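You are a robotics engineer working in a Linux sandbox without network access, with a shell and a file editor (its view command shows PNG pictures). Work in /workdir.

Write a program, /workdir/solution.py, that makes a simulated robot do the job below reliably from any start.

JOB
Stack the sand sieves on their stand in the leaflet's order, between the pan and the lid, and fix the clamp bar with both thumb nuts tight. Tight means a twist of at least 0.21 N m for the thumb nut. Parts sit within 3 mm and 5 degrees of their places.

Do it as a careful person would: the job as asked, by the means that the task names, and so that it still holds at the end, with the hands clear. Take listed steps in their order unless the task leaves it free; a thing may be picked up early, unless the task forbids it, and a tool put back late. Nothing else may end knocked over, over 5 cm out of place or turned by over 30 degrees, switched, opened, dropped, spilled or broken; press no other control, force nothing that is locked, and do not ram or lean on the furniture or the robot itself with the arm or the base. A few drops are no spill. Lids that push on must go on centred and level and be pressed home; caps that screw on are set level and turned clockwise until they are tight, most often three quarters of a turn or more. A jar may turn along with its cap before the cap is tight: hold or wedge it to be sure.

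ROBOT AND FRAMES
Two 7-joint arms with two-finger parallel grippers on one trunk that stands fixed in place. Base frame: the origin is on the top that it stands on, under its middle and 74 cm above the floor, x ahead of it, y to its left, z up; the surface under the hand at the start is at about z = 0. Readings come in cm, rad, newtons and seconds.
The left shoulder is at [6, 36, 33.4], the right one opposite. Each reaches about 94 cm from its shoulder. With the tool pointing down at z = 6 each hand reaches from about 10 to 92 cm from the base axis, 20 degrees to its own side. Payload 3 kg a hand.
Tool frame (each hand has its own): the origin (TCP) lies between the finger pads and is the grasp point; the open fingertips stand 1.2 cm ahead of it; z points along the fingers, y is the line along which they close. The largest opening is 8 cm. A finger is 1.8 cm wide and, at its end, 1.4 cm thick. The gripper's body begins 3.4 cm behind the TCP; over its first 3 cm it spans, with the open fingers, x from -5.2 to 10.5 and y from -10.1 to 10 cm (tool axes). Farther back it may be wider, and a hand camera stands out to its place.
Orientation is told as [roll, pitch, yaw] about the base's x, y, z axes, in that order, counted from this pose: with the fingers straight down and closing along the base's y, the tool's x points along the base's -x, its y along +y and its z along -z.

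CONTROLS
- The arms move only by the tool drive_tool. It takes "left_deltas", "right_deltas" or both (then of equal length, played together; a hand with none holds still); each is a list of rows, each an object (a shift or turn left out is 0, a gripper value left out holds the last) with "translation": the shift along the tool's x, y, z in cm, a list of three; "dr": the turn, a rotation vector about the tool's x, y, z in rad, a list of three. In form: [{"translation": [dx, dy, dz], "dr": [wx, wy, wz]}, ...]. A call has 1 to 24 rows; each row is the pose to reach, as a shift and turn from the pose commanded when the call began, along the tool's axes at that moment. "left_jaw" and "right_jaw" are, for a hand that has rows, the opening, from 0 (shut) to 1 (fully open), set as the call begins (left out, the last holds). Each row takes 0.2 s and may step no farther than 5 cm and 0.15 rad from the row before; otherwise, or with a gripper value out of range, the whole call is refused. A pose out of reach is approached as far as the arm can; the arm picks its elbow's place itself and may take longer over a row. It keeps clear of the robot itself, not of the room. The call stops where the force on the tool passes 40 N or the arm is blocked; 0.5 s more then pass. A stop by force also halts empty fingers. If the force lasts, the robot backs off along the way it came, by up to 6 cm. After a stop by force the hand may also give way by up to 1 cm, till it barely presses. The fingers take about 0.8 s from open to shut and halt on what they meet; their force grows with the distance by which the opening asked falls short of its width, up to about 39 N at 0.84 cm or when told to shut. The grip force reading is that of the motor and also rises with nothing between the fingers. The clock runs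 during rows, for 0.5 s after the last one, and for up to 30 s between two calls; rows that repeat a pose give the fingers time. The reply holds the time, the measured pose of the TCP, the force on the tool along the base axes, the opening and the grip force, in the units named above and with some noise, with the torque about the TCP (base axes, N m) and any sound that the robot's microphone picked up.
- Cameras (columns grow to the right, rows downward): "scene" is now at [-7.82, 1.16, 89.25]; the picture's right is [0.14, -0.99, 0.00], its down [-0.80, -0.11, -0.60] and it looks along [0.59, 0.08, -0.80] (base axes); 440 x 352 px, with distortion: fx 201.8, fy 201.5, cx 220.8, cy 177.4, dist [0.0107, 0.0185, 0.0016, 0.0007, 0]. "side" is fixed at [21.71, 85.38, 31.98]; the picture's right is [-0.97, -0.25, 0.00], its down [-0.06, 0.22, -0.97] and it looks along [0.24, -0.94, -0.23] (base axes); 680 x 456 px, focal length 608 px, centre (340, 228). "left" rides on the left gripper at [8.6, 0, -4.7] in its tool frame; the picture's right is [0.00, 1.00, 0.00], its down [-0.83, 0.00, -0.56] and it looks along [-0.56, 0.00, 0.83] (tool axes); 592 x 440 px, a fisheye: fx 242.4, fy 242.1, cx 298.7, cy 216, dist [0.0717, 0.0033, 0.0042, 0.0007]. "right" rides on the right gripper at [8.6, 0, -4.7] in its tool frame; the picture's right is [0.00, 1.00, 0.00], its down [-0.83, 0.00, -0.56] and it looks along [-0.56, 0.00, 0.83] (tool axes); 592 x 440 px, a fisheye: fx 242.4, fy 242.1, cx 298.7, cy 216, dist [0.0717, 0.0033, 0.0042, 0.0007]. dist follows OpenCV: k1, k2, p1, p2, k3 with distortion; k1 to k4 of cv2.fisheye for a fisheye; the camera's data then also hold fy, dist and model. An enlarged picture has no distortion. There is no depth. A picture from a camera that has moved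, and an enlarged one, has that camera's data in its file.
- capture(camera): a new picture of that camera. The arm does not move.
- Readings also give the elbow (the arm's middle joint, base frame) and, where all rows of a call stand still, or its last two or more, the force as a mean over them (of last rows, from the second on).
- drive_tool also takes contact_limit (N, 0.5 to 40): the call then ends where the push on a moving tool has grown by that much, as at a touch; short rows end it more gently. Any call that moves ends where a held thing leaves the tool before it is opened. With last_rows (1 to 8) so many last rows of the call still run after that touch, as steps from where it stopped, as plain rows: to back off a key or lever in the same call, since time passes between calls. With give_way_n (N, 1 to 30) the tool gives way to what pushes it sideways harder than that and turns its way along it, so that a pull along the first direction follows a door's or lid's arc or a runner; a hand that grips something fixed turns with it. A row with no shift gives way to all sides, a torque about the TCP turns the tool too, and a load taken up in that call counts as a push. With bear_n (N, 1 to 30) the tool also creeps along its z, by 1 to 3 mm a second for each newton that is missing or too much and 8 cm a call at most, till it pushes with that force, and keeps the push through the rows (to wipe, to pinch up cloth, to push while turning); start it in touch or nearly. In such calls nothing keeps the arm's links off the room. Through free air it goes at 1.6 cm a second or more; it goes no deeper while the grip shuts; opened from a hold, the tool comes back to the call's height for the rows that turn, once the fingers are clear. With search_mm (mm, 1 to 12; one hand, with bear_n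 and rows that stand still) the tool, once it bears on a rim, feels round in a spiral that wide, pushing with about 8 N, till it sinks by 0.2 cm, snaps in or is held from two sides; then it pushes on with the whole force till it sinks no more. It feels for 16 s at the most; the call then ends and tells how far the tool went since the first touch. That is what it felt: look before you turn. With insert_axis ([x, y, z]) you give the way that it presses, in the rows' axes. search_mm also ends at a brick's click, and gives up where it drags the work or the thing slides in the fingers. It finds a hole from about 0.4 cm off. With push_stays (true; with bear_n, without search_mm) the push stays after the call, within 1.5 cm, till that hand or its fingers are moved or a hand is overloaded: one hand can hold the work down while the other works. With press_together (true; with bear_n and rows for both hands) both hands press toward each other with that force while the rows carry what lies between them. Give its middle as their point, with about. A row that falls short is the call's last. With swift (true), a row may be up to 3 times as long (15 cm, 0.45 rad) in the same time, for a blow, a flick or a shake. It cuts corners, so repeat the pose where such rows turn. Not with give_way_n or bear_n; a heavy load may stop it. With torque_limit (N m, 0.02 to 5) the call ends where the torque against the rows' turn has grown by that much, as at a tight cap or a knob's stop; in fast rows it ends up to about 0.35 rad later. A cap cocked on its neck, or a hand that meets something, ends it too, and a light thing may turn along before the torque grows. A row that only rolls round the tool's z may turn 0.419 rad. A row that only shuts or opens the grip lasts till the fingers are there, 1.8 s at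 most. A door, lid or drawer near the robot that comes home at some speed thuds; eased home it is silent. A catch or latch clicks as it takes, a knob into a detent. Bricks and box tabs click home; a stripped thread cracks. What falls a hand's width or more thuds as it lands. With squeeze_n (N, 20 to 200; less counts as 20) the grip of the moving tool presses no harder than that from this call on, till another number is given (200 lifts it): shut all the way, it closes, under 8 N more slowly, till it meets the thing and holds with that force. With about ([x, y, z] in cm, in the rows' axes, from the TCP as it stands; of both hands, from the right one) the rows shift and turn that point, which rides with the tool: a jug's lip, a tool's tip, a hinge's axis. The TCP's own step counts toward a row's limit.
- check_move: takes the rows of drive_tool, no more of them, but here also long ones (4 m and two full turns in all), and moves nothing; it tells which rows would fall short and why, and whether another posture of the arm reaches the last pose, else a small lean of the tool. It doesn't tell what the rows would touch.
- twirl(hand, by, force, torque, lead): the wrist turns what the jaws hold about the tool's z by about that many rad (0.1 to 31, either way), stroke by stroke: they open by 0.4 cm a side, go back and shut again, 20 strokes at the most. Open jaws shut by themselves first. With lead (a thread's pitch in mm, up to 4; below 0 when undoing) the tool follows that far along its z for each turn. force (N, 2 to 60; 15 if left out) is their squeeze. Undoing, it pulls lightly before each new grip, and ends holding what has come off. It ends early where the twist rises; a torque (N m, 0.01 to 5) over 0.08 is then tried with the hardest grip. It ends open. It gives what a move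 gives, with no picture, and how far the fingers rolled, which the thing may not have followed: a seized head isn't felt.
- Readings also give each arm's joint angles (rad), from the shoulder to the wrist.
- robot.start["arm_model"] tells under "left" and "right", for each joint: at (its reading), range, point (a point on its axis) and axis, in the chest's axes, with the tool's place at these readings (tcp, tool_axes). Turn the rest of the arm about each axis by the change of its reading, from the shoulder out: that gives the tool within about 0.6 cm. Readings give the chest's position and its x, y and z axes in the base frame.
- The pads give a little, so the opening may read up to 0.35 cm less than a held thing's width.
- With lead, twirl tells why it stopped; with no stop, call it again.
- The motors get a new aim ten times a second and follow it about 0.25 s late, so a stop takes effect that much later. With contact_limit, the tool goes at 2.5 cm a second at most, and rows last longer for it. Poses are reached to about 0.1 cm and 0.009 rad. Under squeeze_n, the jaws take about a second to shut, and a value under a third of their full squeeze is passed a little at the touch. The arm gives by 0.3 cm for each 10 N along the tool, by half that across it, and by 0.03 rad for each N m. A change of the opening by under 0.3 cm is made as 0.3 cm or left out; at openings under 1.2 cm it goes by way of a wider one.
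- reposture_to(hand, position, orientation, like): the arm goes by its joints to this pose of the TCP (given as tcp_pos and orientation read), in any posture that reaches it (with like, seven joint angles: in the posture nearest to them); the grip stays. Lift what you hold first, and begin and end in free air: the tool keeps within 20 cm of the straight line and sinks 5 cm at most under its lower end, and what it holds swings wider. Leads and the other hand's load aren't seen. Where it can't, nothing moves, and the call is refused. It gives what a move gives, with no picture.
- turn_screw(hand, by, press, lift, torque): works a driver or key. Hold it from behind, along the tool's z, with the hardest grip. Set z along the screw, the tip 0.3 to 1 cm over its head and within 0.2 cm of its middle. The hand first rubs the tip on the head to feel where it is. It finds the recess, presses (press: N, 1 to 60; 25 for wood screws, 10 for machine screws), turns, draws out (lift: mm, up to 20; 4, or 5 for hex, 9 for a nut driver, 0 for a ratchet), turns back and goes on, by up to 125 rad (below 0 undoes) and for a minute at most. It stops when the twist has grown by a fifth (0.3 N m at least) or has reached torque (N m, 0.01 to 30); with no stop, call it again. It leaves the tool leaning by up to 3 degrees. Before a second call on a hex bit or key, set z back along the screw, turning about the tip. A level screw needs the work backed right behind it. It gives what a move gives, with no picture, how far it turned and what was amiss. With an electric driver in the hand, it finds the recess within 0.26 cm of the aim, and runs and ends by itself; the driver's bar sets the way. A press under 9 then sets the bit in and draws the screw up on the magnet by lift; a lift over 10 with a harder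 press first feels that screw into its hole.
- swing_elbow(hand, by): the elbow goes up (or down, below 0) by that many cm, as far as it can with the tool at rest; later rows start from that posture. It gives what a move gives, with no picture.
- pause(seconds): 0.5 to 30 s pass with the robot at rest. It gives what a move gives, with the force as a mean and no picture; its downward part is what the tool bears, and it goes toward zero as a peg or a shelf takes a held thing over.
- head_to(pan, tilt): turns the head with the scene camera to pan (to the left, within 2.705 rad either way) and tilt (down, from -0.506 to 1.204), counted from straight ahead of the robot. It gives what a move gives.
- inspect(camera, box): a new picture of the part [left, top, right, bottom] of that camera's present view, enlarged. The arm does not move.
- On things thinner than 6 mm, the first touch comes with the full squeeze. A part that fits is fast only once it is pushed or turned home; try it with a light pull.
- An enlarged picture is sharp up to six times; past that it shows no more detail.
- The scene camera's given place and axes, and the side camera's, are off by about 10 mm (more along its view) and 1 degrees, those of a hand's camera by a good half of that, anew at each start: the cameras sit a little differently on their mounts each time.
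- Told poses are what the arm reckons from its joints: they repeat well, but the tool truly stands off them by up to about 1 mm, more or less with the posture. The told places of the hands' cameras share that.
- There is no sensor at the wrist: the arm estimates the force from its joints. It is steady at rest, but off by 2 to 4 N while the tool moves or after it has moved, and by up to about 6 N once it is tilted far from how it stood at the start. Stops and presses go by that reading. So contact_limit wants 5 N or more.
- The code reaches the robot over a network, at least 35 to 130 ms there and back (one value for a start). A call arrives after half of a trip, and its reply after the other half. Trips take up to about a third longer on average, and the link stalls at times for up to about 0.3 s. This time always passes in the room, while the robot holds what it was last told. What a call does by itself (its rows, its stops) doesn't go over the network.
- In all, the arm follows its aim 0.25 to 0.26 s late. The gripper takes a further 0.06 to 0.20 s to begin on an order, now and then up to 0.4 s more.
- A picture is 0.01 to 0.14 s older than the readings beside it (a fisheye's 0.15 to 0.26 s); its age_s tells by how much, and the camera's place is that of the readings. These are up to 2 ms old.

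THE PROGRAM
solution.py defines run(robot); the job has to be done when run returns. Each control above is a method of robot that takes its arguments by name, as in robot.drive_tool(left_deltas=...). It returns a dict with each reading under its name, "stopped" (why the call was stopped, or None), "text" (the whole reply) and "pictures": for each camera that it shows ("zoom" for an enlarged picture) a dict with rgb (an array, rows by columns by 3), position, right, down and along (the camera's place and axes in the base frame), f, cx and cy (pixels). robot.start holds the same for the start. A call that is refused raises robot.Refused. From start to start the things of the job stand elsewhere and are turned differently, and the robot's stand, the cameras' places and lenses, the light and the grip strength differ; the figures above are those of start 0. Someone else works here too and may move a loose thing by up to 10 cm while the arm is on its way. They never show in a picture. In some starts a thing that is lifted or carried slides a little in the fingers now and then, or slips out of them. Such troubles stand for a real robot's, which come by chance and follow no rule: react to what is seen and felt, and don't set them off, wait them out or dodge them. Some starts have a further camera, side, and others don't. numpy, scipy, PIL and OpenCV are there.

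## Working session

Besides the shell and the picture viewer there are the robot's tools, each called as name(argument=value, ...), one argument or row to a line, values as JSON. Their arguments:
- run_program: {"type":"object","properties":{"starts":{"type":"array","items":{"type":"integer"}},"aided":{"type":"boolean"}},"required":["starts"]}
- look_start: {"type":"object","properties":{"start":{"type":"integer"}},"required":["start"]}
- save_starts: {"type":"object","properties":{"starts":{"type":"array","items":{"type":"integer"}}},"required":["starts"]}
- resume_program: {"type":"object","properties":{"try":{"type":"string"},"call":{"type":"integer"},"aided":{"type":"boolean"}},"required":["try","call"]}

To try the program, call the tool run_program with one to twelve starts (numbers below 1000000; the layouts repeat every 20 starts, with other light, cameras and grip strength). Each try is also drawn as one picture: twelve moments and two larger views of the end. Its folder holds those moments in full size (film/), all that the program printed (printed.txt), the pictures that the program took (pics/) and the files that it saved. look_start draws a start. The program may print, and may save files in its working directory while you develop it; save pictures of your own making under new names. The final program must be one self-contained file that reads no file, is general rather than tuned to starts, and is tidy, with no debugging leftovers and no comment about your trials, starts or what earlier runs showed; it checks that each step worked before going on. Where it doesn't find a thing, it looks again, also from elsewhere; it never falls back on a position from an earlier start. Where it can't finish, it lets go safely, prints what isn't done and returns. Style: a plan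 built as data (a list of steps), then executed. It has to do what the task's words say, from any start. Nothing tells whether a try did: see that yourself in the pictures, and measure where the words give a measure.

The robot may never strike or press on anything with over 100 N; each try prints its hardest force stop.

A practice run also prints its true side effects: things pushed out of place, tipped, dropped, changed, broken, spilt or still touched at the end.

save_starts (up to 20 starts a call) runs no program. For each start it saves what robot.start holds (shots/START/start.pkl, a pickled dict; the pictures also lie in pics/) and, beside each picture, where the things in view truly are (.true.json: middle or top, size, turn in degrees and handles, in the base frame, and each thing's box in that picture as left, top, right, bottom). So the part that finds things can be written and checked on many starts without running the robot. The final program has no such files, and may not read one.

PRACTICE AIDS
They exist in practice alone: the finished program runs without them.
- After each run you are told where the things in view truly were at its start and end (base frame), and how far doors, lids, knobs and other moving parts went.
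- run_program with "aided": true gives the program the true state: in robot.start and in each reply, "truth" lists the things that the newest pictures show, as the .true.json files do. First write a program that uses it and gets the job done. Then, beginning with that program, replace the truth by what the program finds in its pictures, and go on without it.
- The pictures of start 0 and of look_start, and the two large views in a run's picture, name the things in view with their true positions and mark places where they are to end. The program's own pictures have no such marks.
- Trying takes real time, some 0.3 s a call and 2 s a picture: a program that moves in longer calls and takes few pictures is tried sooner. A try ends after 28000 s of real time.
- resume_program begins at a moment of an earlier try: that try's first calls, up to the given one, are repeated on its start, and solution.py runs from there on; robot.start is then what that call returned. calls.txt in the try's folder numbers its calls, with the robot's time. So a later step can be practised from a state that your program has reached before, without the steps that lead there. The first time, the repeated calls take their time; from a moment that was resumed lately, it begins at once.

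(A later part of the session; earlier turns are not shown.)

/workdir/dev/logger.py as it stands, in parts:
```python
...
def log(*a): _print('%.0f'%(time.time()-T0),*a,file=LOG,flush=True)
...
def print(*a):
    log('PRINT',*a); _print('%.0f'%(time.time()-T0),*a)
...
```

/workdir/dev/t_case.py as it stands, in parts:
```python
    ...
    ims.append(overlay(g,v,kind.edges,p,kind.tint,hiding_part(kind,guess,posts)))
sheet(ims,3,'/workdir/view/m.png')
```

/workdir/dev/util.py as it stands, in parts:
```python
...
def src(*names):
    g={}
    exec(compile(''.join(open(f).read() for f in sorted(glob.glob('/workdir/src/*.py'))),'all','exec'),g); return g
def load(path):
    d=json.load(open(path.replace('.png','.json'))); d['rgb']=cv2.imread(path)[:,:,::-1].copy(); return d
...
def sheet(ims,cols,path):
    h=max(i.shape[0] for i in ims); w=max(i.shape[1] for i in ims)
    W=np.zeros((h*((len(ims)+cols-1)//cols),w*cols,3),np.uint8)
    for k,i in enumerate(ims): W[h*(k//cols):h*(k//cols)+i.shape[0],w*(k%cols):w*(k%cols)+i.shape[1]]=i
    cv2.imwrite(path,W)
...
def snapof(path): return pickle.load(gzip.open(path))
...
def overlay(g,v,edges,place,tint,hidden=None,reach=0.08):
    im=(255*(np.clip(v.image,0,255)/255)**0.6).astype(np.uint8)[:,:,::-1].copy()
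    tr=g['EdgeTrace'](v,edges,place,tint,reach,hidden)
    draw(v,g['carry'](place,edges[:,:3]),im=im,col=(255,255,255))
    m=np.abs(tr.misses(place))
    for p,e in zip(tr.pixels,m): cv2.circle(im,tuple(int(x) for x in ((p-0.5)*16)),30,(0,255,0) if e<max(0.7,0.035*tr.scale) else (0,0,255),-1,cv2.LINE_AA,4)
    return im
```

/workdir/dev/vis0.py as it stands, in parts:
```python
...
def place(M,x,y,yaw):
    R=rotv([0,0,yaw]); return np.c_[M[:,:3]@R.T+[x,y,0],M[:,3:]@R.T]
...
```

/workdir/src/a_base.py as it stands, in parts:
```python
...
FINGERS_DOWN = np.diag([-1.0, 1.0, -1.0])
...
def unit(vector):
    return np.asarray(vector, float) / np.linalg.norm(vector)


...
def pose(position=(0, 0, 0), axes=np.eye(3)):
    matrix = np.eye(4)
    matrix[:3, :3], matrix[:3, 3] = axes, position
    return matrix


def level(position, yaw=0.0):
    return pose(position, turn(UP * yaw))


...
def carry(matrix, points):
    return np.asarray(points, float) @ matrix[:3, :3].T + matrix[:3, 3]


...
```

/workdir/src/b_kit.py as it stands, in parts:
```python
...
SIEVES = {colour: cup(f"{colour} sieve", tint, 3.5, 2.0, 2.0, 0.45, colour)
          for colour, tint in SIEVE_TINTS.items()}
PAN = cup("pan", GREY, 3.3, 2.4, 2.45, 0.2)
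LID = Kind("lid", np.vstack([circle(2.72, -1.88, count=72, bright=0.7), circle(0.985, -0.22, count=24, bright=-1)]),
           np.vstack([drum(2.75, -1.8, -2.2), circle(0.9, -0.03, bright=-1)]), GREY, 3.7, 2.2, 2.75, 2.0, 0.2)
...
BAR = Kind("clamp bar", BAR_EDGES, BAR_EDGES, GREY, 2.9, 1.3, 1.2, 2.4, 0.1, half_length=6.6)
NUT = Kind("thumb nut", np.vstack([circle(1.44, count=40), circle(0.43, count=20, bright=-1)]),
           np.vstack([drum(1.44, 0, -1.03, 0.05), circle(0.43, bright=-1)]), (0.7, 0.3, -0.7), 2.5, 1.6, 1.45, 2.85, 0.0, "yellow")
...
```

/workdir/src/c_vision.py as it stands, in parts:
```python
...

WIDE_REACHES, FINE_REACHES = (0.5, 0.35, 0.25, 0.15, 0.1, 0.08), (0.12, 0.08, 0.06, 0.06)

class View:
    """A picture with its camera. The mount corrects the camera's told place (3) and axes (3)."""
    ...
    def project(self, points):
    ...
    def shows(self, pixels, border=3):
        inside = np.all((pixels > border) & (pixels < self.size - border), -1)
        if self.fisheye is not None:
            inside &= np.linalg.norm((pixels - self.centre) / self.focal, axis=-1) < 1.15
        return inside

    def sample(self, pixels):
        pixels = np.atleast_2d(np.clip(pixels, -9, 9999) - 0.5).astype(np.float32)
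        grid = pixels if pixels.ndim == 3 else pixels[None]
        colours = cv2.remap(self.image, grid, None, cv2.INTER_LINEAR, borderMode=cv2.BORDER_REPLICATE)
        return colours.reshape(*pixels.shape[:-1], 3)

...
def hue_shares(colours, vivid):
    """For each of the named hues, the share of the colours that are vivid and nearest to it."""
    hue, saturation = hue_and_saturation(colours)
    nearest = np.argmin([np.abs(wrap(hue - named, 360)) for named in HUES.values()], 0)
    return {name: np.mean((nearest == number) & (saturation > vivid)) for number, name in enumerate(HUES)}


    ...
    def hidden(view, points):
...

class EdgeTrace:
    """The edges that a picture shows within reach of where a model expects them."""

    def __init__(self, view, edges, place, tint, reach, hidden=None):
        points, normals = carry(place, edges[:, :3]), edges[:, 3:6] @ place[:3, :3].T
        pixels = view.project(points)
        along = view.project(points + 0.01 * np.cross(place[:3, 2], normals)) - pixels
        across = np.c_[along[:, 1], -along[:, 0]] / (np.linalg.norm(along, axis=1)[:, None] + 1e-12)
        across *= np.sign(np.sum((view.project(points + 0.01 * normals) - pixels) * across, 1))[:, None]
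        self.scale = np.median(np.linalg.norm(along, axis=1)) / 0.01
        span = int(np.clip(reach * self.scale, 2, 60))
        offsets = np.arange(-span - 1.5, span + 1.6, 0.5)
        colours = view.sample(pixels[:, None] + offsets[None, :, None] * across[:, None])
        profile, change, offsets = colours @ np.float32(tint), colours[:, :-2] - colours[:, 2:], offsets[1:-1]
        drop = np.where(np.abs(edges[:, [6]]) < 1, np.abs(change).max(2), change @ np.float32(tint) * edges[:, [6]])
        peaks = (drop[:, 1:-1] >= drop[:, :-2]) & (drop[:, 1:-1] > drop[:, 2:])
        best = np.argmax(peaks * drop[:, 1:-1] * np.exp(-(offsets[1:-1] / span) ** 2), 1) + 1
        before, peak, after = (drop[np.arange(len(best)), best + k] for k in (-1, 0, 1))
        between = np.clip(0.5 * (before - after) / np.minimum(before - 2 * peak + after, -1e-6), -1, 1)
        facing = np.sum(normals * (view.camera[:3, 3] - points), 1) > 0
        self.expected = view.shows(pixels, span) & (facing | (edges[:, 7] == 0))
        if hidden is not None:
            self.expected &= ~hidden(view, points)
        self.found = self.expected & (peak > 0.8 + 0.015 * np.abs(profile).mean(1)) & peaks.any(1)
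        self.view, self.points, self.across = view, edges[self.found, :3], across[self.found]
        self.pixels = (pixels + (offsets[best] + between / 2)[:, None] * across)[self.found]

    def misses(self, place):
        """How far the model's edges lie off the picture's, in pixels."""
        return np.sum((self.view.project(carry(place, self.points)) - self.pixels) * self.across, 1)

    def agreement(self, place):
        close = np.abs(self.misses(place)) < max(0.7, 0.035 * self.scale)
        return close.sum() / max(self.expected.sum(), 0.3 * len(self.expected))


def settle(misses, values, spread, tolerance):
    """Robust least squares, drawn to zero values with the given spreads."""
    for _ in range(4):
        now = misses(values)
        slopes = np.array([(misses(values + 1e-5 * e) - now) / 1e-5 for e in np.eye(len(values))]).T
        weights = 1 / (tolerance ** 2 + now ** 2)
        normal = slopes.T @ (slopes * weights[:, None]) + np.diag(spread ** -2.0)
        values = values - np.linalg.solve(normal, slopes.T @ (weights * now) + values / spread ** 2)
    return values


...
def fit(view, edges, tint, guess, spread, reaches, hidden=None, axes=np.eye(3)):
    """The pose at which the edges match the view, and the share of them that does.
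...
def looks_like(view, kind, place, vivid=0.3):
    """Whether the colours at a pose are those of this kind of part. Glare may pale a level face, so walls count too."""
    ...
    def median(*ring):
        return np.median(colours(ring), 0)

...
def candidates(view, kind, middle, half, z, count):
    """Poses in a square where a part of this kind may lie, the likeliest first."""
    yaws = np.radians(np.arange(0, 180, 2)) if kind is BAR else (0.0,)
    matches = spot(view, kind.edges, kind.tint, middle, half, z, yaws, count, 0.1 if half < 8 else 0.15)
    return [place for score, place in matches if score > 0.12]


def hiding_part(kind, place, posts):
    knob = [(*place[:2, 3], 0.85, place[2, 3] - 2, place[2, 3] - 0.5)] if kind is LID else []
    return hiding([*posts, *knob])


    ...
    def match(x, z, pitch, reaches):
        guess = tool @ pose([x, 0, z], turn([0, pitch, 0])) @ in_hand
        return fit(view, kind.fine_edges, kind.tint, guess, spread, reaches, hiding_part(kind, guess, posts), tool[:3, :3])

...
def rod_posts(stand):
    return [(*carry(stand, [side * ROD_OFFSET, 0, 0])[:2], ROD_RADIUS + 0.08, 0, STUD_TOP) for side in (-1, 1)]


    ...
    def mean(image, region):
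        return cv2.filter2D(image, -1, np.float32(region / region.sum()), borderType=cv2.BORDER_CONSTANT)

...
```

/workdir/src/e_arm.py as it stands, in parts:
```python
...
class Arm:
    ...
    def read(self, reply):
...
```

```bash
cd /workdir; grep -n "left the tool" -B4 -A3 runs/031_start5/log.txt | cut -c1-420 | head -12; awk '$1>=1005 && $1<=1075' runs/031_start5/log.txt | grep -E "'right_jaw': 0.0" | cut -c1-200; grep -h "left the tool" -B3 -A2 runs/029_start2/log.txt | grep -v PRINT | cut -c1-420; grep -E "reposture|jaw': 0.0" runs/029_start2/log.txt | tail -8 | cut -c1-200
```

```text
521-1000 445 pause {'seconds': 0.5} ->  []
522-1001 446 inspect {'camera': 'right', 'box': [234, 288, 365, 372]} ->  
523-1002 447 drive_tool {'right_deltas': ([-0.06, 0.03, 0.07], [0.0, 0.0, 0.0], 1), 'contact_limit': 10} -> t678.3 p[37.78, -29.75, 2.51] o[0.002, -0.002, -1.044] q[-1.97 -0.4   2.47  2.76  1.34  0.25  0.26] F[0.3, -0.9, -0.9] T[0.02, -0.13, 0.1] w4.64 g0.0 []
524-1004 448 drive_tool {'right_deltas': ([0, 0, 0], [0], 5), 'right_jaw': 0.0} -> t680.2 p[37.84, -29.82, 2.54] o[0.002, -0.002, -1.044] q[-1.97 -0.4   2.47  2.76  1.34  0.25  0.25] F[0.0, -1.0, -0.2] T[0.01, -0.24, 0.11] w2.66 g21.6 []
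525:1005 449 drive_tool {'right_deltas': ([0.06, -0.03, -7.97], [0.0, 0.0, 0.0], 3)} -> t681.3 p[37.78, -29.76, 8.07] o[0.0, 0.0, -1.042] q[-1.37 -0.16  1.76  2.91  0.69  0.26  0.76] F[0.4, 0.0, -2.0] T[0.02, -0.14, -0.11] w0.0 g17.3 ['stopped in row 3 (right hand): the held thing left the tool; the commanded pose is now the measured one']
526:1005 PRINT Trouble in 'screw on the second thumb nut': the right hand stopped at [ 37.8 -29.8   8.1]: stopped in row 3 (right hand): the held thing left the tool; the commanded pose is now the measured one
527-1006 450 pause {'seconds': 1.0} ->  []
528-1007 451 pause {'seconds': 1.0} ->  []
529-1008 452 drive_tool {'right_deltas': ([-0.01, 0.01, -2.43], [0.0, 0.0, 0.005], 1)} -> t685.2 p[37.76, -29.72, 10.57] o[0.003, -0.004, -1.044] q[-0.93 -0.29  1.33  2.92  0.78  0.4   0.71] F[-0.1, -1.7, -1.0] T[0.17, -0.16, -0.08] w0.0 g16.8 []
1033 474 drive_tool {'right_deltas': ([0, 0, 0], [0], 5), 'right_jaw': 0.0} -> t710.0 p[37.87, -29.96, 2.55] o[0.0, 0.0, -0.696] q[-1.99 -0.4   2.48  2.76  1.33  0.25 -0.09] F[0.2, -0.2, -0.4] T[0.06,
198 107 drive_tool {'left_deltas': ([0.04, 0.04, 0.13], [0.0, 0.0, 0.0], 1), 'contact_limit': 10} -> t148.2 p[38.41, 22.0, 2.93] o[-0.002, 0.002, -1.197] q[ 0.22  0.28  0.09  2.81 -0.4   0.07 -0.5 ] F[2.1, 0.8, 1.4] T[0.04, 0.17, -0.02] w7.29 ["left joints allow a turn about the tool's z of: [3.84, -3.665]"]
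200 108 drive_tool {'left_deltas': ([0, 0, 0], [0], 5), 'left_jaw': 0.0} -> t150.1 p[38.43, 21.97, 2.96] o[-0.002, 0.002, -1.197] q[ 0.22  0.28  0.09  2.81 -0.39  0.07 -0.5 ] F[2.1, 0.2, 1.3] T[0.09, 0.17, 0.0] w5.43 ["left joints allow a turn about the tool's z of: [3.84, -3.665]"]
202 109 drive_tool {'left_deltas': ([-0.04, -0.04, -7.55], [0.0, 0.0, 0.0], 3)} -> t151.3 p[38.33, 21.97, 10.55] o[-0.002, 0.002, -1.197] q[-0.   -0.04  0.43  2.87  0.06  0.31 -0.83] F[-2.2, 0.7, -1.0] T[0.25, -0.1, -0.06] w5.52 ["left joints allow a turn about the tool's z of: [2.793, -2.967]"]
204 110 reposture_to {'hand': 'left', 'position': [39.56, 12.1, 23.53], 'orientation': [0.27, -0.11, -1.05], 'like': [0.17, -0.38, 0.53, 2.78, -0.05, 0.5, -0.3]} -> t153.0 p[38.36, 21.91, 10.55] o[-0.002, 0.002, -1.196] q[-0.   -0.04  0.43  2.87  0.06  0.31 -0.83] F[-1.3, 0.8, -0.4] T[0.22, -0.06, -0.09] w0.0 ['stopped (left hand): the held thing left the tool; the commanded pose is now the measured one']
205 111 pause {'seconds': 1.0} ->  []
206 112 pause {'seconds': 1.0} ->  []
--
1434 564 inspect {'camera': 'right', 'box': [230, 274, 341, 352]} ->  
1435 565 drive_tool {'right_deltas': ([-0.01, -0.02, 0.09], [0.0, 0.0, 0.0], 1), 'contact_limit': 10} -> t877.3 p[34.29, -34.84, 2.44] o[0.002, 0.002, 2.792] q[-0.16  0.42  0.39  2.58  2.39 -0.23  1.28] F[1.6, -1.2, 0.9] T[-0.03, 0.21, 0.07] w4.7 ["right joints allow a turn about the tool's z of: [1.222, -5.585]"]
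1437 566 drive_tool {'right_deltas': ([0, 0, 0], [0], 5), 'right_jaw': 0.0} -> t879.3 p[34.29, -34.84, 2.44] o[0.002, 0.002, 2.792] q[-0.16  0.42  0.39  2.58  2.39 -0.23  1.28] F[1.9, -1.1, 1.6] T[-0.02, 0.26, 0.13] w2.81 ["right joints allow a turn about the tool's z of: [1.222, -5.585]"]
1439 567 drive_tool {'right_deltas': ([0.01, 0.02, -8.07], [0.0, 0.0, 0.0], 3)} -> t880.4 p[34.24, -34.92, 10.55] o[0.005, 0.005, 2.794] q[-0.66  0.24  0.83  2.57  2.7  -0.44  0.91] F[1.0, -1.0, 0.9] T[0.24, 0.16, 0.24] w0.0 ["right joints allow a turn about the tool's z of: [1.222, -5.061]", 'stopped in row 3 (right hand): the held thing left the tool; the commanded pose is now the measured one']
1440 568 pause {'seconds': 1.0} ->  []
1441 569 pause {'seconds': 1.0} ->  []
1533 619 reposture_to {'hand': 'right', 'position': [37.0, -28.0, 28.0], 'orientation': [0.0, 0.0, 0.0], 'like': [-0.03, -0.7, 0.3, 2.83, 0.23, 1.0, 0.07]} -> t945.6 p[37.05, -28.0, 28.05] o[0.002, -0
1542 623 reposture_to {'hand': 'right', 'position': [36.22, -31.57, 10.5], 'orientation': [0.0, 0.0, -0.0], 'like': [-0.91, -0.36, 1.32, 2.95, 0.91, 0.44, -0.47]} -> t950.9 p[36.25, -31.57, 10.54] o[0
1561 633 reposture_to {'hand': 'right', 'position': [37.11, -22.67, 15.47], 'orientation': [-0.06, -0.07, 0.14], 'like': [-0.42, -0.46, 1.05, 2.92, 0.65, 0.52, -0.14]} -> t965.6 p[37.15, -22.66, 15.51
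1563 634 reposture_to {'hand': 'right', 'position': [39.25, -10.9, 25.44], 'orientation': [-0.01, -0.09, 0.16], 'like': [-0.15, -0.46, 0.84, 2.64, 0.41, 0.79, 0.2]} -> t966.8 p[39.28, -10.86, 25.44] o
1564 635 reposture_to {'hand': 'right', 'position': [34.52, 0.14, 30.0], 'orientation': [0.0, 0.0, 0.16], 'like': [0.17, -0.29, 0.7, 2.4, 0.23, 0.98, 0.57]} -> t968.1 p[34.52, 0.15, 29.99] o[-0.003, -
1571 640 reposture_to {'hand': 'right', 'position': [37.0, -28.0, 28.0], 'orientation': [0.0, 0.0, 0.0], 'like': [-0.0, -0.69, 0.26, 2.83, 0.2, 1.0, 0.09]} -> t971.2 p[36.99, -28.01, 28.03] o[0.0, -0.
1581 644 reposture_to {'hand': 'right', 'position': [36.23, -31.59, 10.5], 'orientation': [0.0, 0.0, 0.7], 'like': [-0.91, -0.36, 1.32, 2.95, 0.91, 0.44, -1.17]} -> t976.6 p[36.27, -31.58, 10.5] o[-0.
1596 653 reposture_to {'hand': 'right', 'position': [36.0, -46.0, 50.0], 'orientation': [0.0, 0.0, -0.0], 'like': [-0.14, -0.76, -0.12, 2.31, -0.08, 1.58, -0.23]} -> t989.5 p[36.02, -46.02, 50.04] o[-
```

```bash
cd /workdir/dev; cat > mkset.py <<'EOF'
# collect zoom pictures that look at boards, with the true parts still lying there
from util import *
import re,os
g=src(); globals().update(g)
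ORDER=['sieve pan','blue sieve','green sieve','yellow sieve','purple sieve','red sieve','sieve lid','clamp bar','thumb nut','thumb nut']
out=[]
for run in sorted(glob.glob('/workdir/runs/03[01]_*'))+['/workdir/runs/029_start2']:
    if not os.path.exists(run+'/snap_5.pkl.gz'): continue
    s=int(run.split('start')[1]); T={}
    for f in glob.glob(f'/workdir/shots/{s}/pics/*.true.json'):
        for t in json.load(open(f))['things']: T[(t['name'],tuple(t['centre']))]=t
    d=snapof(run+'/snap_5.pkl.gz')
    pics=sorted((p for p in glob.glob(run+'/pics/*.png') if not os.path.basename(p).startswith('000_')),key=lambda p:int(os.path.basename(p).split('_')[0]))
    k=-1; step=0; held=False; last={}; survey=False
    for l in open(run+'/log.txt'):
        m=re.match(r'\d+ STEP (\d+)',l)
        if m: step=int(m.group(1)); held=False
        if "_jaw': 0.0" in l: held=True
        m=re.search(r" p\[([^\]]*)\] o\[([^\]]*)\].* w([\d.]+)",l)
        if m:
            side='left' if 'left' in l.split('->')[0] else 'right'; survey=False
            last[side]=(pose(eval(m.group(1)),Rotation.from_euler('xyz',eval(m.group(2))).as_matrix()@FINGERS_DOWN),float(m.group(3)))
        if re.match(r'\d+ \d+ (inspect|capture) ',l) and 'REFUSED' not in l:
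            k+=1; side='left' if 'left' in l else 'right'
            if 'capture' in l: survey=True
            if 5<=step<=15 and not held:
                tool,w=last[side]
                tips=carry(tool,[[0,sd*(w/2+0.9),1.2] for sd in(-1,1)])
                out.append(dict(pic=pics[k],mount=d['arms'][side=='right'][0],posts=[(x,y,1.2,z,z+5) for x,y,z in tips]+rod_posts(d['room'][1]),step=step,truth=list(T.values()),whole='capture' in l,survey=survey,tool=tool,stand=d['room'][1],leaflet=d['room'][2]))
pickle.dump(out,open('set.pkl','wb')); print(len(out),sum(o['whole'] for o in out),sum(o['survey'] for o in out))
EOF
python3 mkset.py
cat > t_set.py <<'EOF'
from util import *
from multiprocessing import Pool
g=src(); globals().update(g); cv2.setNumThreads(1)
S=[o for o in pickle.load(open('set.pkl','rb')) if not o['whole']]
KINDS={'sieve pan':PAN,'sieve lid':LID,'clamp bar':BAR,'thumb nut':NUT,**{k.name:k for k in SIEVES.values()}}
def one(i):
    o=S[i]; v=View(load(o['pic']),o['mount']); res=[]
    c=v.camera[:3,3]; a=v.camera[:3,2]
    if a[2]>-0.2: return res
    p=c+a*(3-c[2])/a[2]; dist=np.linalg.norm(p-c); half=v.size[0]/2/v.focal[0]*dist
    if np.linalg.norm(p[:2]-o['stand'][:2,3])<5: return res
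    for name,K in KINDS.items():
        if K in SIEVES.values() and not hue_shares(v.image[::8,::8],0.3)[K.colour]>0.01: continue
        guess=level([*(c+a*(K.lying_top-c[2])/a[2])[:2],K.lying_top])
        spread=np.array([0.5,0.5,0.5,0.04,0.04,0.05 if K is BAR else 0])
        for q in candidates(v,K,guess[:2,3],2.0,K.lying_top,3):
            hid=hiding_part(K,q,o['posts'])
            p1,a1=fit(v,K.edges,K.tint,q,spread,WIDE_REACHES,hid)
            p2,a2=fit(v,K.fine_edges,K.tint,p1,spread,FINE_REACHES,hid)
            p3,a3=fit(v,K.fine_edges,K.tint,q,spread,WIDE_REACHES,hid)
            errs=[min([np.linalg.norm(x[:2,3]-t['centre'][:2]) for t in o['truth'] if t['name']==name]+[99]) for x in(p1,p2,p3)]
            res.append(dict(i=i,name=name,a=(a1,a2,a3),err=errs,dz=[x[2,3]-K.lying_top for x in(p1,p2,p3)],look=[looks_like(v,K,x) for x in(p1,p2,p3)],poses=(p1,p2,p3),dist=dist))
    return res
if __name__=='__main__':
    t=time.time()
    with Pool(2) as P: R=sum(P.map(one,range(len(S))),[])
    pickle.dump(R,open('res.pkl','wb')); print(len(S),len(R),time.time()-t)
EOF
python3 t_set.py
```

```text
544 72 351
472 2032 128.6854374408722
```

```bash
cd /workdir/dev; cat > t_res.py <<'EOF'
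from util import *
import collections
R=pickle.load(open('res.pkl','rb')); S=[o for o in pickle.load(open('set.pkl','rb')) if not o['whole']]
for name in sorted({r['name'] for r in R}):
    pos=collections.defaultdict(list); neg=[]
    for r in R:
        if r['name']!=name: continue
        for k in range(3):
            e=dict(k=k,a=r['a'][k],dz=r['dz'][k],look=r['look'][k],i=r['i'],err=r['err'][k])
            if r['err'][k]<0.35 and abs(r['dz'][k])<0.5: pos[r['i']].append(e)
            elif r['err'][k]>1.0: neg.append(e)
    bc=np.array([max([e['a'] for e in v if e['k']==0]+[0]) for v in pos.values()]); bf=np.array([max([e['a'] for e in v if e['k']>0]+[0]) for v in pos.values()])
    lk=np.array([max(v,key=lambda e:e['a'])['look'] for v in pos.values()])
    print(name,len(pos),'coarse',np.sort(bc)[:8],'fine',np.sort(bf)[:10],'med',np.median(bc).round(2),np.median(bf).round(2),'look fails',(~lk).sum())
    for k in (0,1):
        n=sorted([e for e in neg if (e['k']>0)==k and e['look'] and abs(e['dz'])<1.2],key=lambda e:-e['a'])[:6]
        print('    neg',['coarse','fine'][k],[(round(e['a'],2),e['i'],round(e['err'],1),round(e['dz'],1)) for e in n])
EOF
python3 t_res.py | sed 's/np.float64//g'
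```

```text
blue sieve 7 coarse [0.98 0.99 0.99 0.99 1.   1.   1.  ] fine [0.87 0.88 0.89 0.9  0.93 0.93 0.94] med 0.99 0.9 look fails 0
    neg coarse [((1.0), 25, (3.1), (0.1))]
    neg fine [((0.9), 25, (3.1), (0.1)), ((0.83), 25, (3.1), (0.1))]
clamp bar 5 coarse [0.73 0.78 0.79 0.89 0.91] fine [0.74 0.78 0.8  0.89 0.91] med 0.79 0.8 look fails 0
    neg coarse [((0.9), 49, (5.1), (-0.2)), ((0.9), 44, (10.6), (-0.1)), ((0.9), 44, (7.0), (-0.3)), ((0.88), 306, (13.7), (-0.2)), ((0.88), 309, (9.8), (-0.2)), ((0.88), 306, (13.1), (-0.3))]
    neg fine [((0.94), 292, (48.7), (0.3)), ((0.9), 44, (8.9), (-0.2)), ((0.9), 49, (5.1), (-0.2)), ((0.9), 49, (5.1), (-0.2)), ((0.9), 306, (13.6), (-0.3)), ((0.9), 44, (10.5), (-0.2))]
green sieve 6 coarse [0.9  0.93 0.93 0.94 1.   1.  ] fine [0.9  0.93 0.96 0.96 0.98 0.99] med 0.93 0.96 look fails 0
    neg coarse []
    neg fine []
purple sieve 13 coarse [0.94 0.95 0.97 0.98 0.98 0.98 0.98 0.99] fine [0.92 0.93 0.93 0.95 0.95 0.95 0.95 0.95 0.95 0.97] med 0.98 0.95 look fails 0
    neg coarse []
    neg fine []
red sieve 11 coarse [0.97 0.98 0.99 0.99 1.   1.   1.   1.  ] fine [0.85 0.87 0.9  0.95 0.97 0.98 0.98 0.99 0.99 1.  ] med 1.0 0.98 look fails 0
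    neg coarse [((0.3), 252, (31.2), (0.2)), ((0.29), 106, (31.0), (-0.2)), ((0.29), 228, (31.5), (0.1)), ((0.28), 119, (31.1), (-0.2)), ((0.27), 125, (31.2), (-0.5)), ((0.25), 113, (31.2), (-0.3))]
    neg fine [((0.48), 244, (31.3), (0.1)), ((0.46), 236, (31.2), (-0.3)), ((0.46), 119, (31.0), (-0.0)), ((0.45), 236, (31.2), (-0.4)), ((0.43), 125, (31.1), (-0.2)), ((0.43), 228, (31.5), (-0.1))]
sieve lid 4 coarse [0.79 0.8  0.91 0.93] fine [0.68 0.71 0.75 0.76] med 0.85 0.73 look fails 0
    neg coarse [((0.61), 306, (14.0), (-0.4)), ((0.59), 323, (56.0), (0.0)), ((0.57), 337, (15.1), (0.2)), ((0.56), 361, (69.8), (-0.6)), ((0.55), 454, (59.4), (0.2)), ((0.49), 326, (72.0), (-0.5))]
    neg fine [((0.66), 306, (13.9), (0.1)), ((0.65), 337, (15.0), (0.2)), ((0.64), 323, (56.1), (0.1)), ((0.59), 43, (10.4), (0.2)), ((0.58), 43, (10.6), (-0.1)), ((0.57), 323, (56.1), (-0.0))]
sieve pan 6 coarse [0.76 0.77 0.77 0.77 0.77 0.8 ] fine [0.75 0.78 0.8  0.81 0.83 0.84] med 0.77 0.8 look fails 0
    neg coarse [((0.58), 408, (61.2), (-0.4)), ((0.55), 292, (37.5), (-0.1)), ((0.54), 291, (38.6), (-0.3)), ((0.49), 456, (42.7), (0.2)), ((0.49), 368, (48.4), (-0.6)), ((0.47), 289, (56.0), (-0.4))]
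    neg fine [((0.66), 292, (37.5), (-0.1)), ((0.65), 292, (37.3), (0.1)), ((0.63), 291, (38.7), (-0.5)), ((0.61), 326, (56.9), (-0.4)), ((0.6), 291, (38.6), (-0.3)), ((0.59), 408, (61.2), (-0.4))]
thumb nut 11 coarse [0.92 0.93 0.95 0.97 0.98 0.98 0.98 0.98] fine [0.91 0.92 0.93 0.93 0.94 0.94 0.96 1.   1.   1.  ] med 0.98 0.94 look fails 0
    neg coarse [((0.93), 308, (8.2), (0.0)), ((0.7), 74, (60.5), (-0.5)), ((0.68), 95, (60.4), (0.2)), ((0.63), 84, (60.5), (-0.7)), ((0.62), 278, (64.3), (-0.5)), ((0.6), 29, (56.3), (-0.5))]
    neg fine [((0.96), 308, (8.2), (0.0)), ((0.86), 308, (8.2), (0.1)), ((0.84), 84, (60.6), (-0.2)), ((0.8), 84, (60.5), (-0.7)), ((0.79), 74, (60.5), (-0.4)), ((0.76), 29, (58.1), (-0.4))]
yellow sieve 18 coarse [0.98 0.98 0.99 0.99 0.99 0.99 0.99 0.99] fine [0.83 0.85 0.88 0.89 0.89 0.9  0.91 0.93 0.93 0.93] med 0.99 0.93 look fails 0
    neg coarse [((0.38), 95, (1.8), (-1.0)), ((0.37), 217, (23.9), (0.1)), ((0.31), 74, (1.7), (-0.9)), ((0.3), 98, (22.1), (0.1)), ((0.3), 96, (2.0), (-0.9)), ((0.28), 216, (22.2), (-0.3))]
    neg fine [((0.56), 95, (1.7), (-1.2)), ((0.53), 95, (1.8), (-1.2)), ((0.49), 96, (1.9), (-1.0)), ((0.48), 96, (2.0), (-1.0)), ((0.43), 217, (23.6), (-0.0)), ((0.42), 98, (22.0), (-0.2))]
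```

```bash
cd /workdir/dev; cat > t_show.py <<'EOF'
from util import *
g=src(); globals().update(g)
KINDS={'sieve pan':PAN,'sieve lid':LID,'clamp bar':BAR,'thumb nut':NUT,**{k.name:k for k in SIEVES.values()}}
R=pickle.load(open('res.pkl','rb')); S=[o for o in pickle.load(open('set.pkl','rb')) if not o['whole']]
ims=[]
for a in sys.argv[1:]:
    n,i=a.split(':'); i=int(i); name=[k for k in KINDS if n in k][0]; K=KINDS[name]
    c=[(r['a'][k],r['poses'][k],r['err'][k]) for r in R if r['i']==i and r['name']==name for k in(1,2) if r['err'][k]>1 and r['look'][k] and abs(r['dz'][k])<1.2]
    ag,p,e=max(c,key=lambda x:x[0]); o=S[i]; v=View(load(o['pic']),o['mount'])
    im=overlay(g,v,K.fine_edges,p,K.tint,hiding_part(K,p,o['posts'])); im=cv2.resize(im,(440,440*im.shape[0]//im.shape[1]),interpolation=cv2.INTER_AREA)
    cv2.putText(im,f'{a} {ag:.2f}',(5,20),0,0.6,(0,255,255),2); ims.append(im); print(a,o['pic'],p[:3,3],v.size)
sheet(ims,4,'/workdir/view/m.png')
EOF
python3 t_show.py bar:292 bar:44 bar:49 bar:306 lid:306 lid:337 lid:323 pan:292 pan:326 nut:308 nut:84 nut:74; cat ../runs/031_start13/pics/251_zoom.json
```

```text
bar:292 /workdir/runs/031_start4/pics/329_zoom.png [26.45  7.23  3.17] [592 592]
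bar:44 /workdir/runs/030_start3/pics/469_zoom.png [ 35.31 -23.19   2.72] [592 592]
bar:49 /workdir/runs/030_start3/pics/551_zoom.png [ 39.47 -24.47   2.68] [592 592]
bar:306 /workdir/runs/031_start4/pics/504_zoom.png [ 34.08 -28.01   2.65] [592 592]
lid:306 /workdir/runs/031_start4/pics/504_zoom.png [ 35.55 -29.46   3.84] [592 592]
lid:337 /workdir/runs/031_start5/pics/384_zoom.png [ 45.43 -40.71   3.9 ] [592 592]
lid:323 /workdir/runs/031_start5/pics/149_zoom.png [42.3  13.58  3.79] [592 592]
pan:292 /workdir/runs/031_start4/pics/329_zoom.png [27.2  10.65  3.25] [592 592]
pan:326 /workdir/runs/031_start5/pics/192_zoom.png [27.41 27.85  2.89] [592 592]
nut:308 /workdir/runs/031_start4/pics/566_zoom.png [ 29.22 -33.63   2.55] [592 592]
nut:84 /workdir/runs/031_start1/pics/295_zoom.png [33.95 25.75  2.34] [592 592]
nut:74 /workdir/runs/031_start1/pics/261_zoom.png [33.69 25.63  2.05] [592 592]
{"position": [32.91, 23.76, 7.84], "right": [-0.7935, 0.6085, -0.0015], "down": [0.5017, 0.6555, 0.5645], "along": [0.3445, 0.4472, -0.8254], "f": 469.7, "cx": 306.6, "cy": 3.7, "age_s": 0.233}
```

View /workdir/view/m.png

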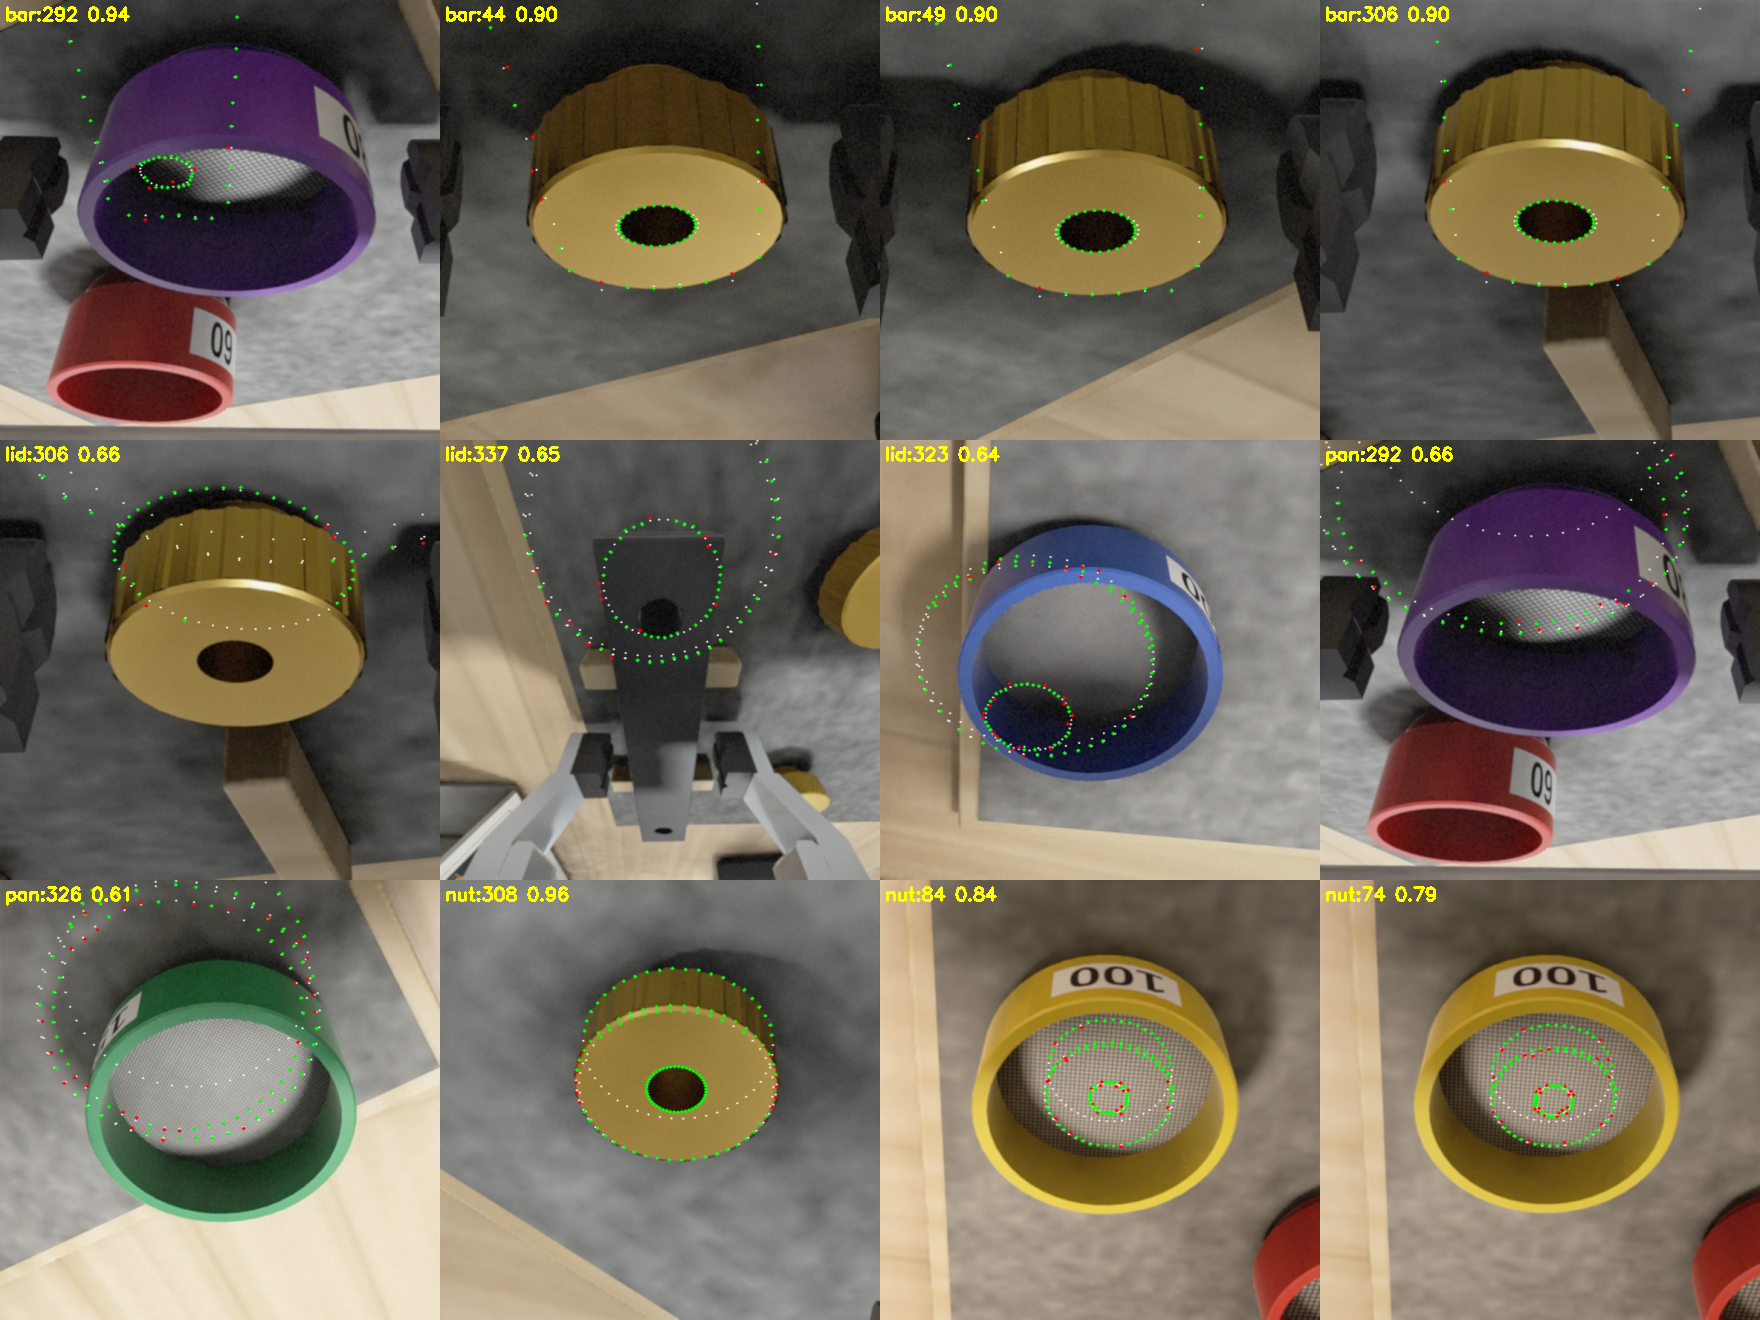

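```bash
cd /workdir; python3 - <<'EOF'
p='src/c_vision.py'; s=open(p).read()
old=s[s.index('class EdgeTrace'):s.index('def settle')]
new='''class EdgeTrace:
    """The edges that a picture shows within reach of where a model expects them."""

    def __init__(self, view, edges, place, tint, reach, hidden=None):
        points, normals = carry(place, edges[:, :3]), edges[:, 3:6] @ place[:3, :3].T
        pixels = view.project(points)
        along = view.project(points + 0.01 * np.cross(place[:3, 2], normals)) - pixels
        across = np.c_[along[:, 1], -along[:, 0]] / (np.linalg.norm(along, axis=1)[:, None] + 1e-12)
        across *= np.sign(np.sum((view.project(points + 0.01 * normals) - pixels) * across, 1))[:, None]
        self.scale = np.median(np.linalg.norm(along, axis=1)) / 0.01
        span = int(np.clip(reach * self.scale, 2, 60))
        offsets = np.arange(-max(span, 14) - 1.5, max(span, 14) + 1.6, 0.5)
        colours = view.sample(pixels[:, None] + offsets[None, :, None] * across[:, None])
        profile, change, offsets = colours @ np.float32(tint), colours[:, :-2] - colours[:, 2:], offsets[1:-1]
        drop = np.where(np.abs(edges[:, [6]]) < 1, np.abs(change).max(2), change @ np.float32(tint) * edges[:, [6]])
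        peaks = (drop[:, 1:-1] >= drop[:, :-2]) & (drop[:, 1:-1] > drop[:, 2:]) & (np.abs(offsets[1:-1]) <= span + 0.5)
        best = np.argmax(peaks * drop[:, 1:-1] * np.exp(-(offsets[1:-1] / span) ** 2), 1) + 1
        before, peak, after = (drop[np.arange(len(best)), best + k] for k in (-1, 0, 1))
        between = np.clip(0.5 * (before - after) / np.minimum(before - 2 * peak + after, -1e-6), -1, 1)
        facing = (np.sum(normals * (view.camera[:3, 3] - points), 1) > 0) | (edges[:, 7] == 0)
        expected = facing & view.shows(pixels, span) & (True if hidden is None else ~hidden(view, points))
        found = expected & (peak > 0.8 + 0.015 * np.abs(profile).mean(1)) & peaks.any(1) & (np.abs(offsets[best]) <= span + 1)
        self.wanted = max(expected.sum(), 0.5 * facing.sum())
        self.distinct = (peak > DISTINCT * np.median(np.abs(drop), 1))[found]
        self.view, self.points, self.across = view, edges[found, :3], across[found]
        self.pixels = (pixels + (offsets[best] + between / 2)[:, None] * across)[found]

    def misses(self, place):
        """How far the model's edges lie off the picture's, in pixels."""
        return np.sum((self.view.project(carry(place, self.points)) - self.pixels) * self.across, 1)

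    def agreement(self, place):
        """The share of the model's edges that lie on edges which stand out from the grain round them."""
        return np.sum(self.distinct & (np.abs(self.misses(place)) < max(0.7, 0.035 * self.scale))) / self.wanted


'''
s=s.replace(old,new).replace("WIDE_REACHES, FINE_REACHES = (","DISTINCT = 3.5\nWIDE_REACHES, FINE_REACHES = (");open(p,'w').write(s)
p='dev/t_set.py'; s=open(p).read()
s=s.replace("a=v.camera[:3,2]","a=v.camera[:3,:3]@unit([*((v.size/2-v.centre)/v.focal),1])")
open(p,'w').write(s)
EOF
cd dev; python3 t_set.py;  python3 t_res.py | sed 's/np.float64//g; s/((/(/g; s/), (/, /g'
```

```text
472 4618 176.85839343070984
blue sieve 23 coarse [0.72 0.8  0.82 0.83 0.83 0.85 0.91 0.98] fine [0.76 0.76 0.79 0.8  0.81 0.81 0.82 0.83 0.83 0.83] med 1.0 0.86 look fails 0
    neg coarse [(1.0), 17, (3.1, 0.2), 1.0), 18, (3.0, 0.3), 1.0), 25, (3.1, 0.1), 0.85), 26, (3.1, 0.0))]
    neg fine [(0.93), 26, (3.1, 0.0), 0.92), 26, (3.1, 0.0), 0.85), 18, (3.1, 0.2), 0.84), 25, (3.1, 0.1), 0.82), 17, (3.1, 0.1), 0.81), 25, (3.1, 0.1))]
clamp bar 23 coarse [0.88 0.9  0.9  0.91 0.91 0.91 0.91 0.91] fine [0.9  0.9  0.91 0.91 0.91 0.91 0.92 0.92 0.92 0.95] med 0.95 0.95 look fails 0
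    neg coarse [(0.49), 387, (6.1, -0.2), 0.41), 351, (13.3, -0.2), 0.38), 350, (12.3, -1.1), 0.37), 371, (2.8, 0.2), 0.37), 377, (2.8, 0.0), 0.36), 346, (2.7, 0.1))]
    neg fine [(0.52), 387, (6.1, -0.2), 0.49), 387, (6.1, -0.2), 0.49), 351, (12.5, -0.5), 0.41), 351, (13.3, -0.2), 0.38), 382, (2.7, -0.1), 0.38), 350, (12.3, -1.1))]
green sieve 31 coarse [0.   0.52 0.59 0.6  0.6  0.64 0.69 0.69] fine [0.78 0.8  0.83 0.84 0.85 0.86 0.87 0.87 0.87 0.87] med 0.91 0.9 look fails 0
    neg coarse [(0.14), 410, (1.5, -0.2))]
    neg fine [(0.12), 410, (1.5, -0.1), 0.11), 410, (1.6, -0.0))]
purple sieve 46 coarse [0.7  0.7  0.74 0.75 0.76 0.78 0.79 0.81] fine [0.75 0.77 0.78 0.78 0.78 0.79 0.79 0.8  0.8  0.8 ] med 0.99 0.85 look fails 0
    neg coarse []
    neg fine []
red sieve 45 coarse [0.69 0.69 0.69 0.76 0.79 0.8  0.8  0.86] fine [0.77 0.79 0.79 0.79 0.79 0.81 0.81 0.81 0.82 0.83] med 1.0 0.89 look fails 0
    neg coarse [(0.1), 113, (29.3, 0.4), 0.1), 244, (31.4, -0.0), 0.09), 119, (31.2, -0.1), 0.09), 228, (31.4, -0.4), 0.09), 244, (32.5, 0.7), 0.09), 252, (31.2, -0.3))]
    neg fine [(0.14), 244, (32.6, 0.9), 0.13), 228, (30.0, 0.6), 0.13), 252, (32.6, 0.0), 0.12), 244, (32.6, 0.5), 0.12), 228, (32.9, -0.2), 0.12), 252, (30.0, 0.3))]
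sieve lid 48 coarse [0.54 0.55 0.55 0.59 0.59 0.61 0.65 0.66] fine [0.5  0.57 0.62 0.64 0.65 0.65 0.65 0.65 0.65 0.66] med 0.85 0.7 look fails 5
    neg coarse [(0.19), 131, (34.9, -0.1), 0.18), 306, (14.9, 0.1), 0.18), 337, (15.1, 0.2), 0.17), 60, (57.2, -0.3), 0.17), 354, (70.9, -0.5), 0.16), 438, (57.0, 0.0))]
    neg fine [(0.22), 342, (15.3, -0.0), 0.22), 306, (13.8, -0.2), 0.21), 34, (62.9, -0.1), 0.2), 337, (15.1, 0.2), 0.2), 337, (15.1, 0.2), 0.2), 306, (13.9, -0.3))]
sieve pan 25 coarse [0.66 0.69 0.72 0.73 0.73 0.74 0.74 0.74] fine [0.72 0.74 0.76 0.77 0.78 0.78 0.79 0.81 0.81 0.82] med 0.76 0.86 look fails 0
    neg coarse [(0.25), 389, (9.0, 0.2), 0.24), 111, (15.3, -0.5), 0.24), 260, (14.3, 0.4), 0.23), 392, (10.1, 0.1), 0.21), 234, (11.3, 0.1), 0.19), 392, (11.2, 0.1))]
    neg fine [(0.23), 111, (15.2, -0.7), 0.17), 339, (14.4, 0.4), 0.17), 415, (57.1, -0.1), 0.17), 405, (53.2, -0.3), 0.16), 23, (52.7, -0.1), 0.16), 392, (11.3, 0.0))]
thumb nut 66 coarse [0.7  0.73 0.75 0.77 0.77 0.78 0.8  0.88] fine [0.   0.   0.73 0.73 0.75 0.75 0.76 0.76 0.76 0.77] med 0.97 0.87 look fails 0
    neg coarse [(1.0), 303, (8.3, 0.2), 0.93), 308, (8.2, 0.0), 0.75), 309, (8.2, -0.0), 0.3), 389, (1.9, 0.1), 0.28), 339, (2.0, -0.1), 0.25), 44, (1.8, -0.0))]
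    neg fine [(0.94), 303, (8.4, 0.6), 0.91), 309, (8.2, 0.0), 0.91), 309, (8.2, 0.0), 0.86), 308, (8.2, 0.0), 0.86), 308, (8.2, 0.1), 0.71), 303, (8.3, 0.4))]
yellow sieve 70 coarse [0.   0.   0.53 0.55 0.55 0.55 0.56 0.56] fine [0.69 0.69 0.69 0.7  0.73 0.75 0.76 0.76 0.76 0.77] med 1.0 0.88 look fails 0
    neg coarse [(0.84), 61, (13.1, 0.1), 0.32), 226, (67.5, -0.2), 0.23), 250, (68.6, -0.0), 0.21), 242, (68.6, 0.0), 0.21), 258, (68.6, -0.1), 0.2), 234, (68.6, -0.1))]
    neg fine [(0.86), 61, (13.0, 0.2), 0.62), 61, (13.1, 0.1), 0.28), 226, (67.5, -0.2), 0.24), 250, (68.7, -0.3), 0.23), 234, (68.6, -0.1), 0.22), 234, (68.6, -0.4))]
```

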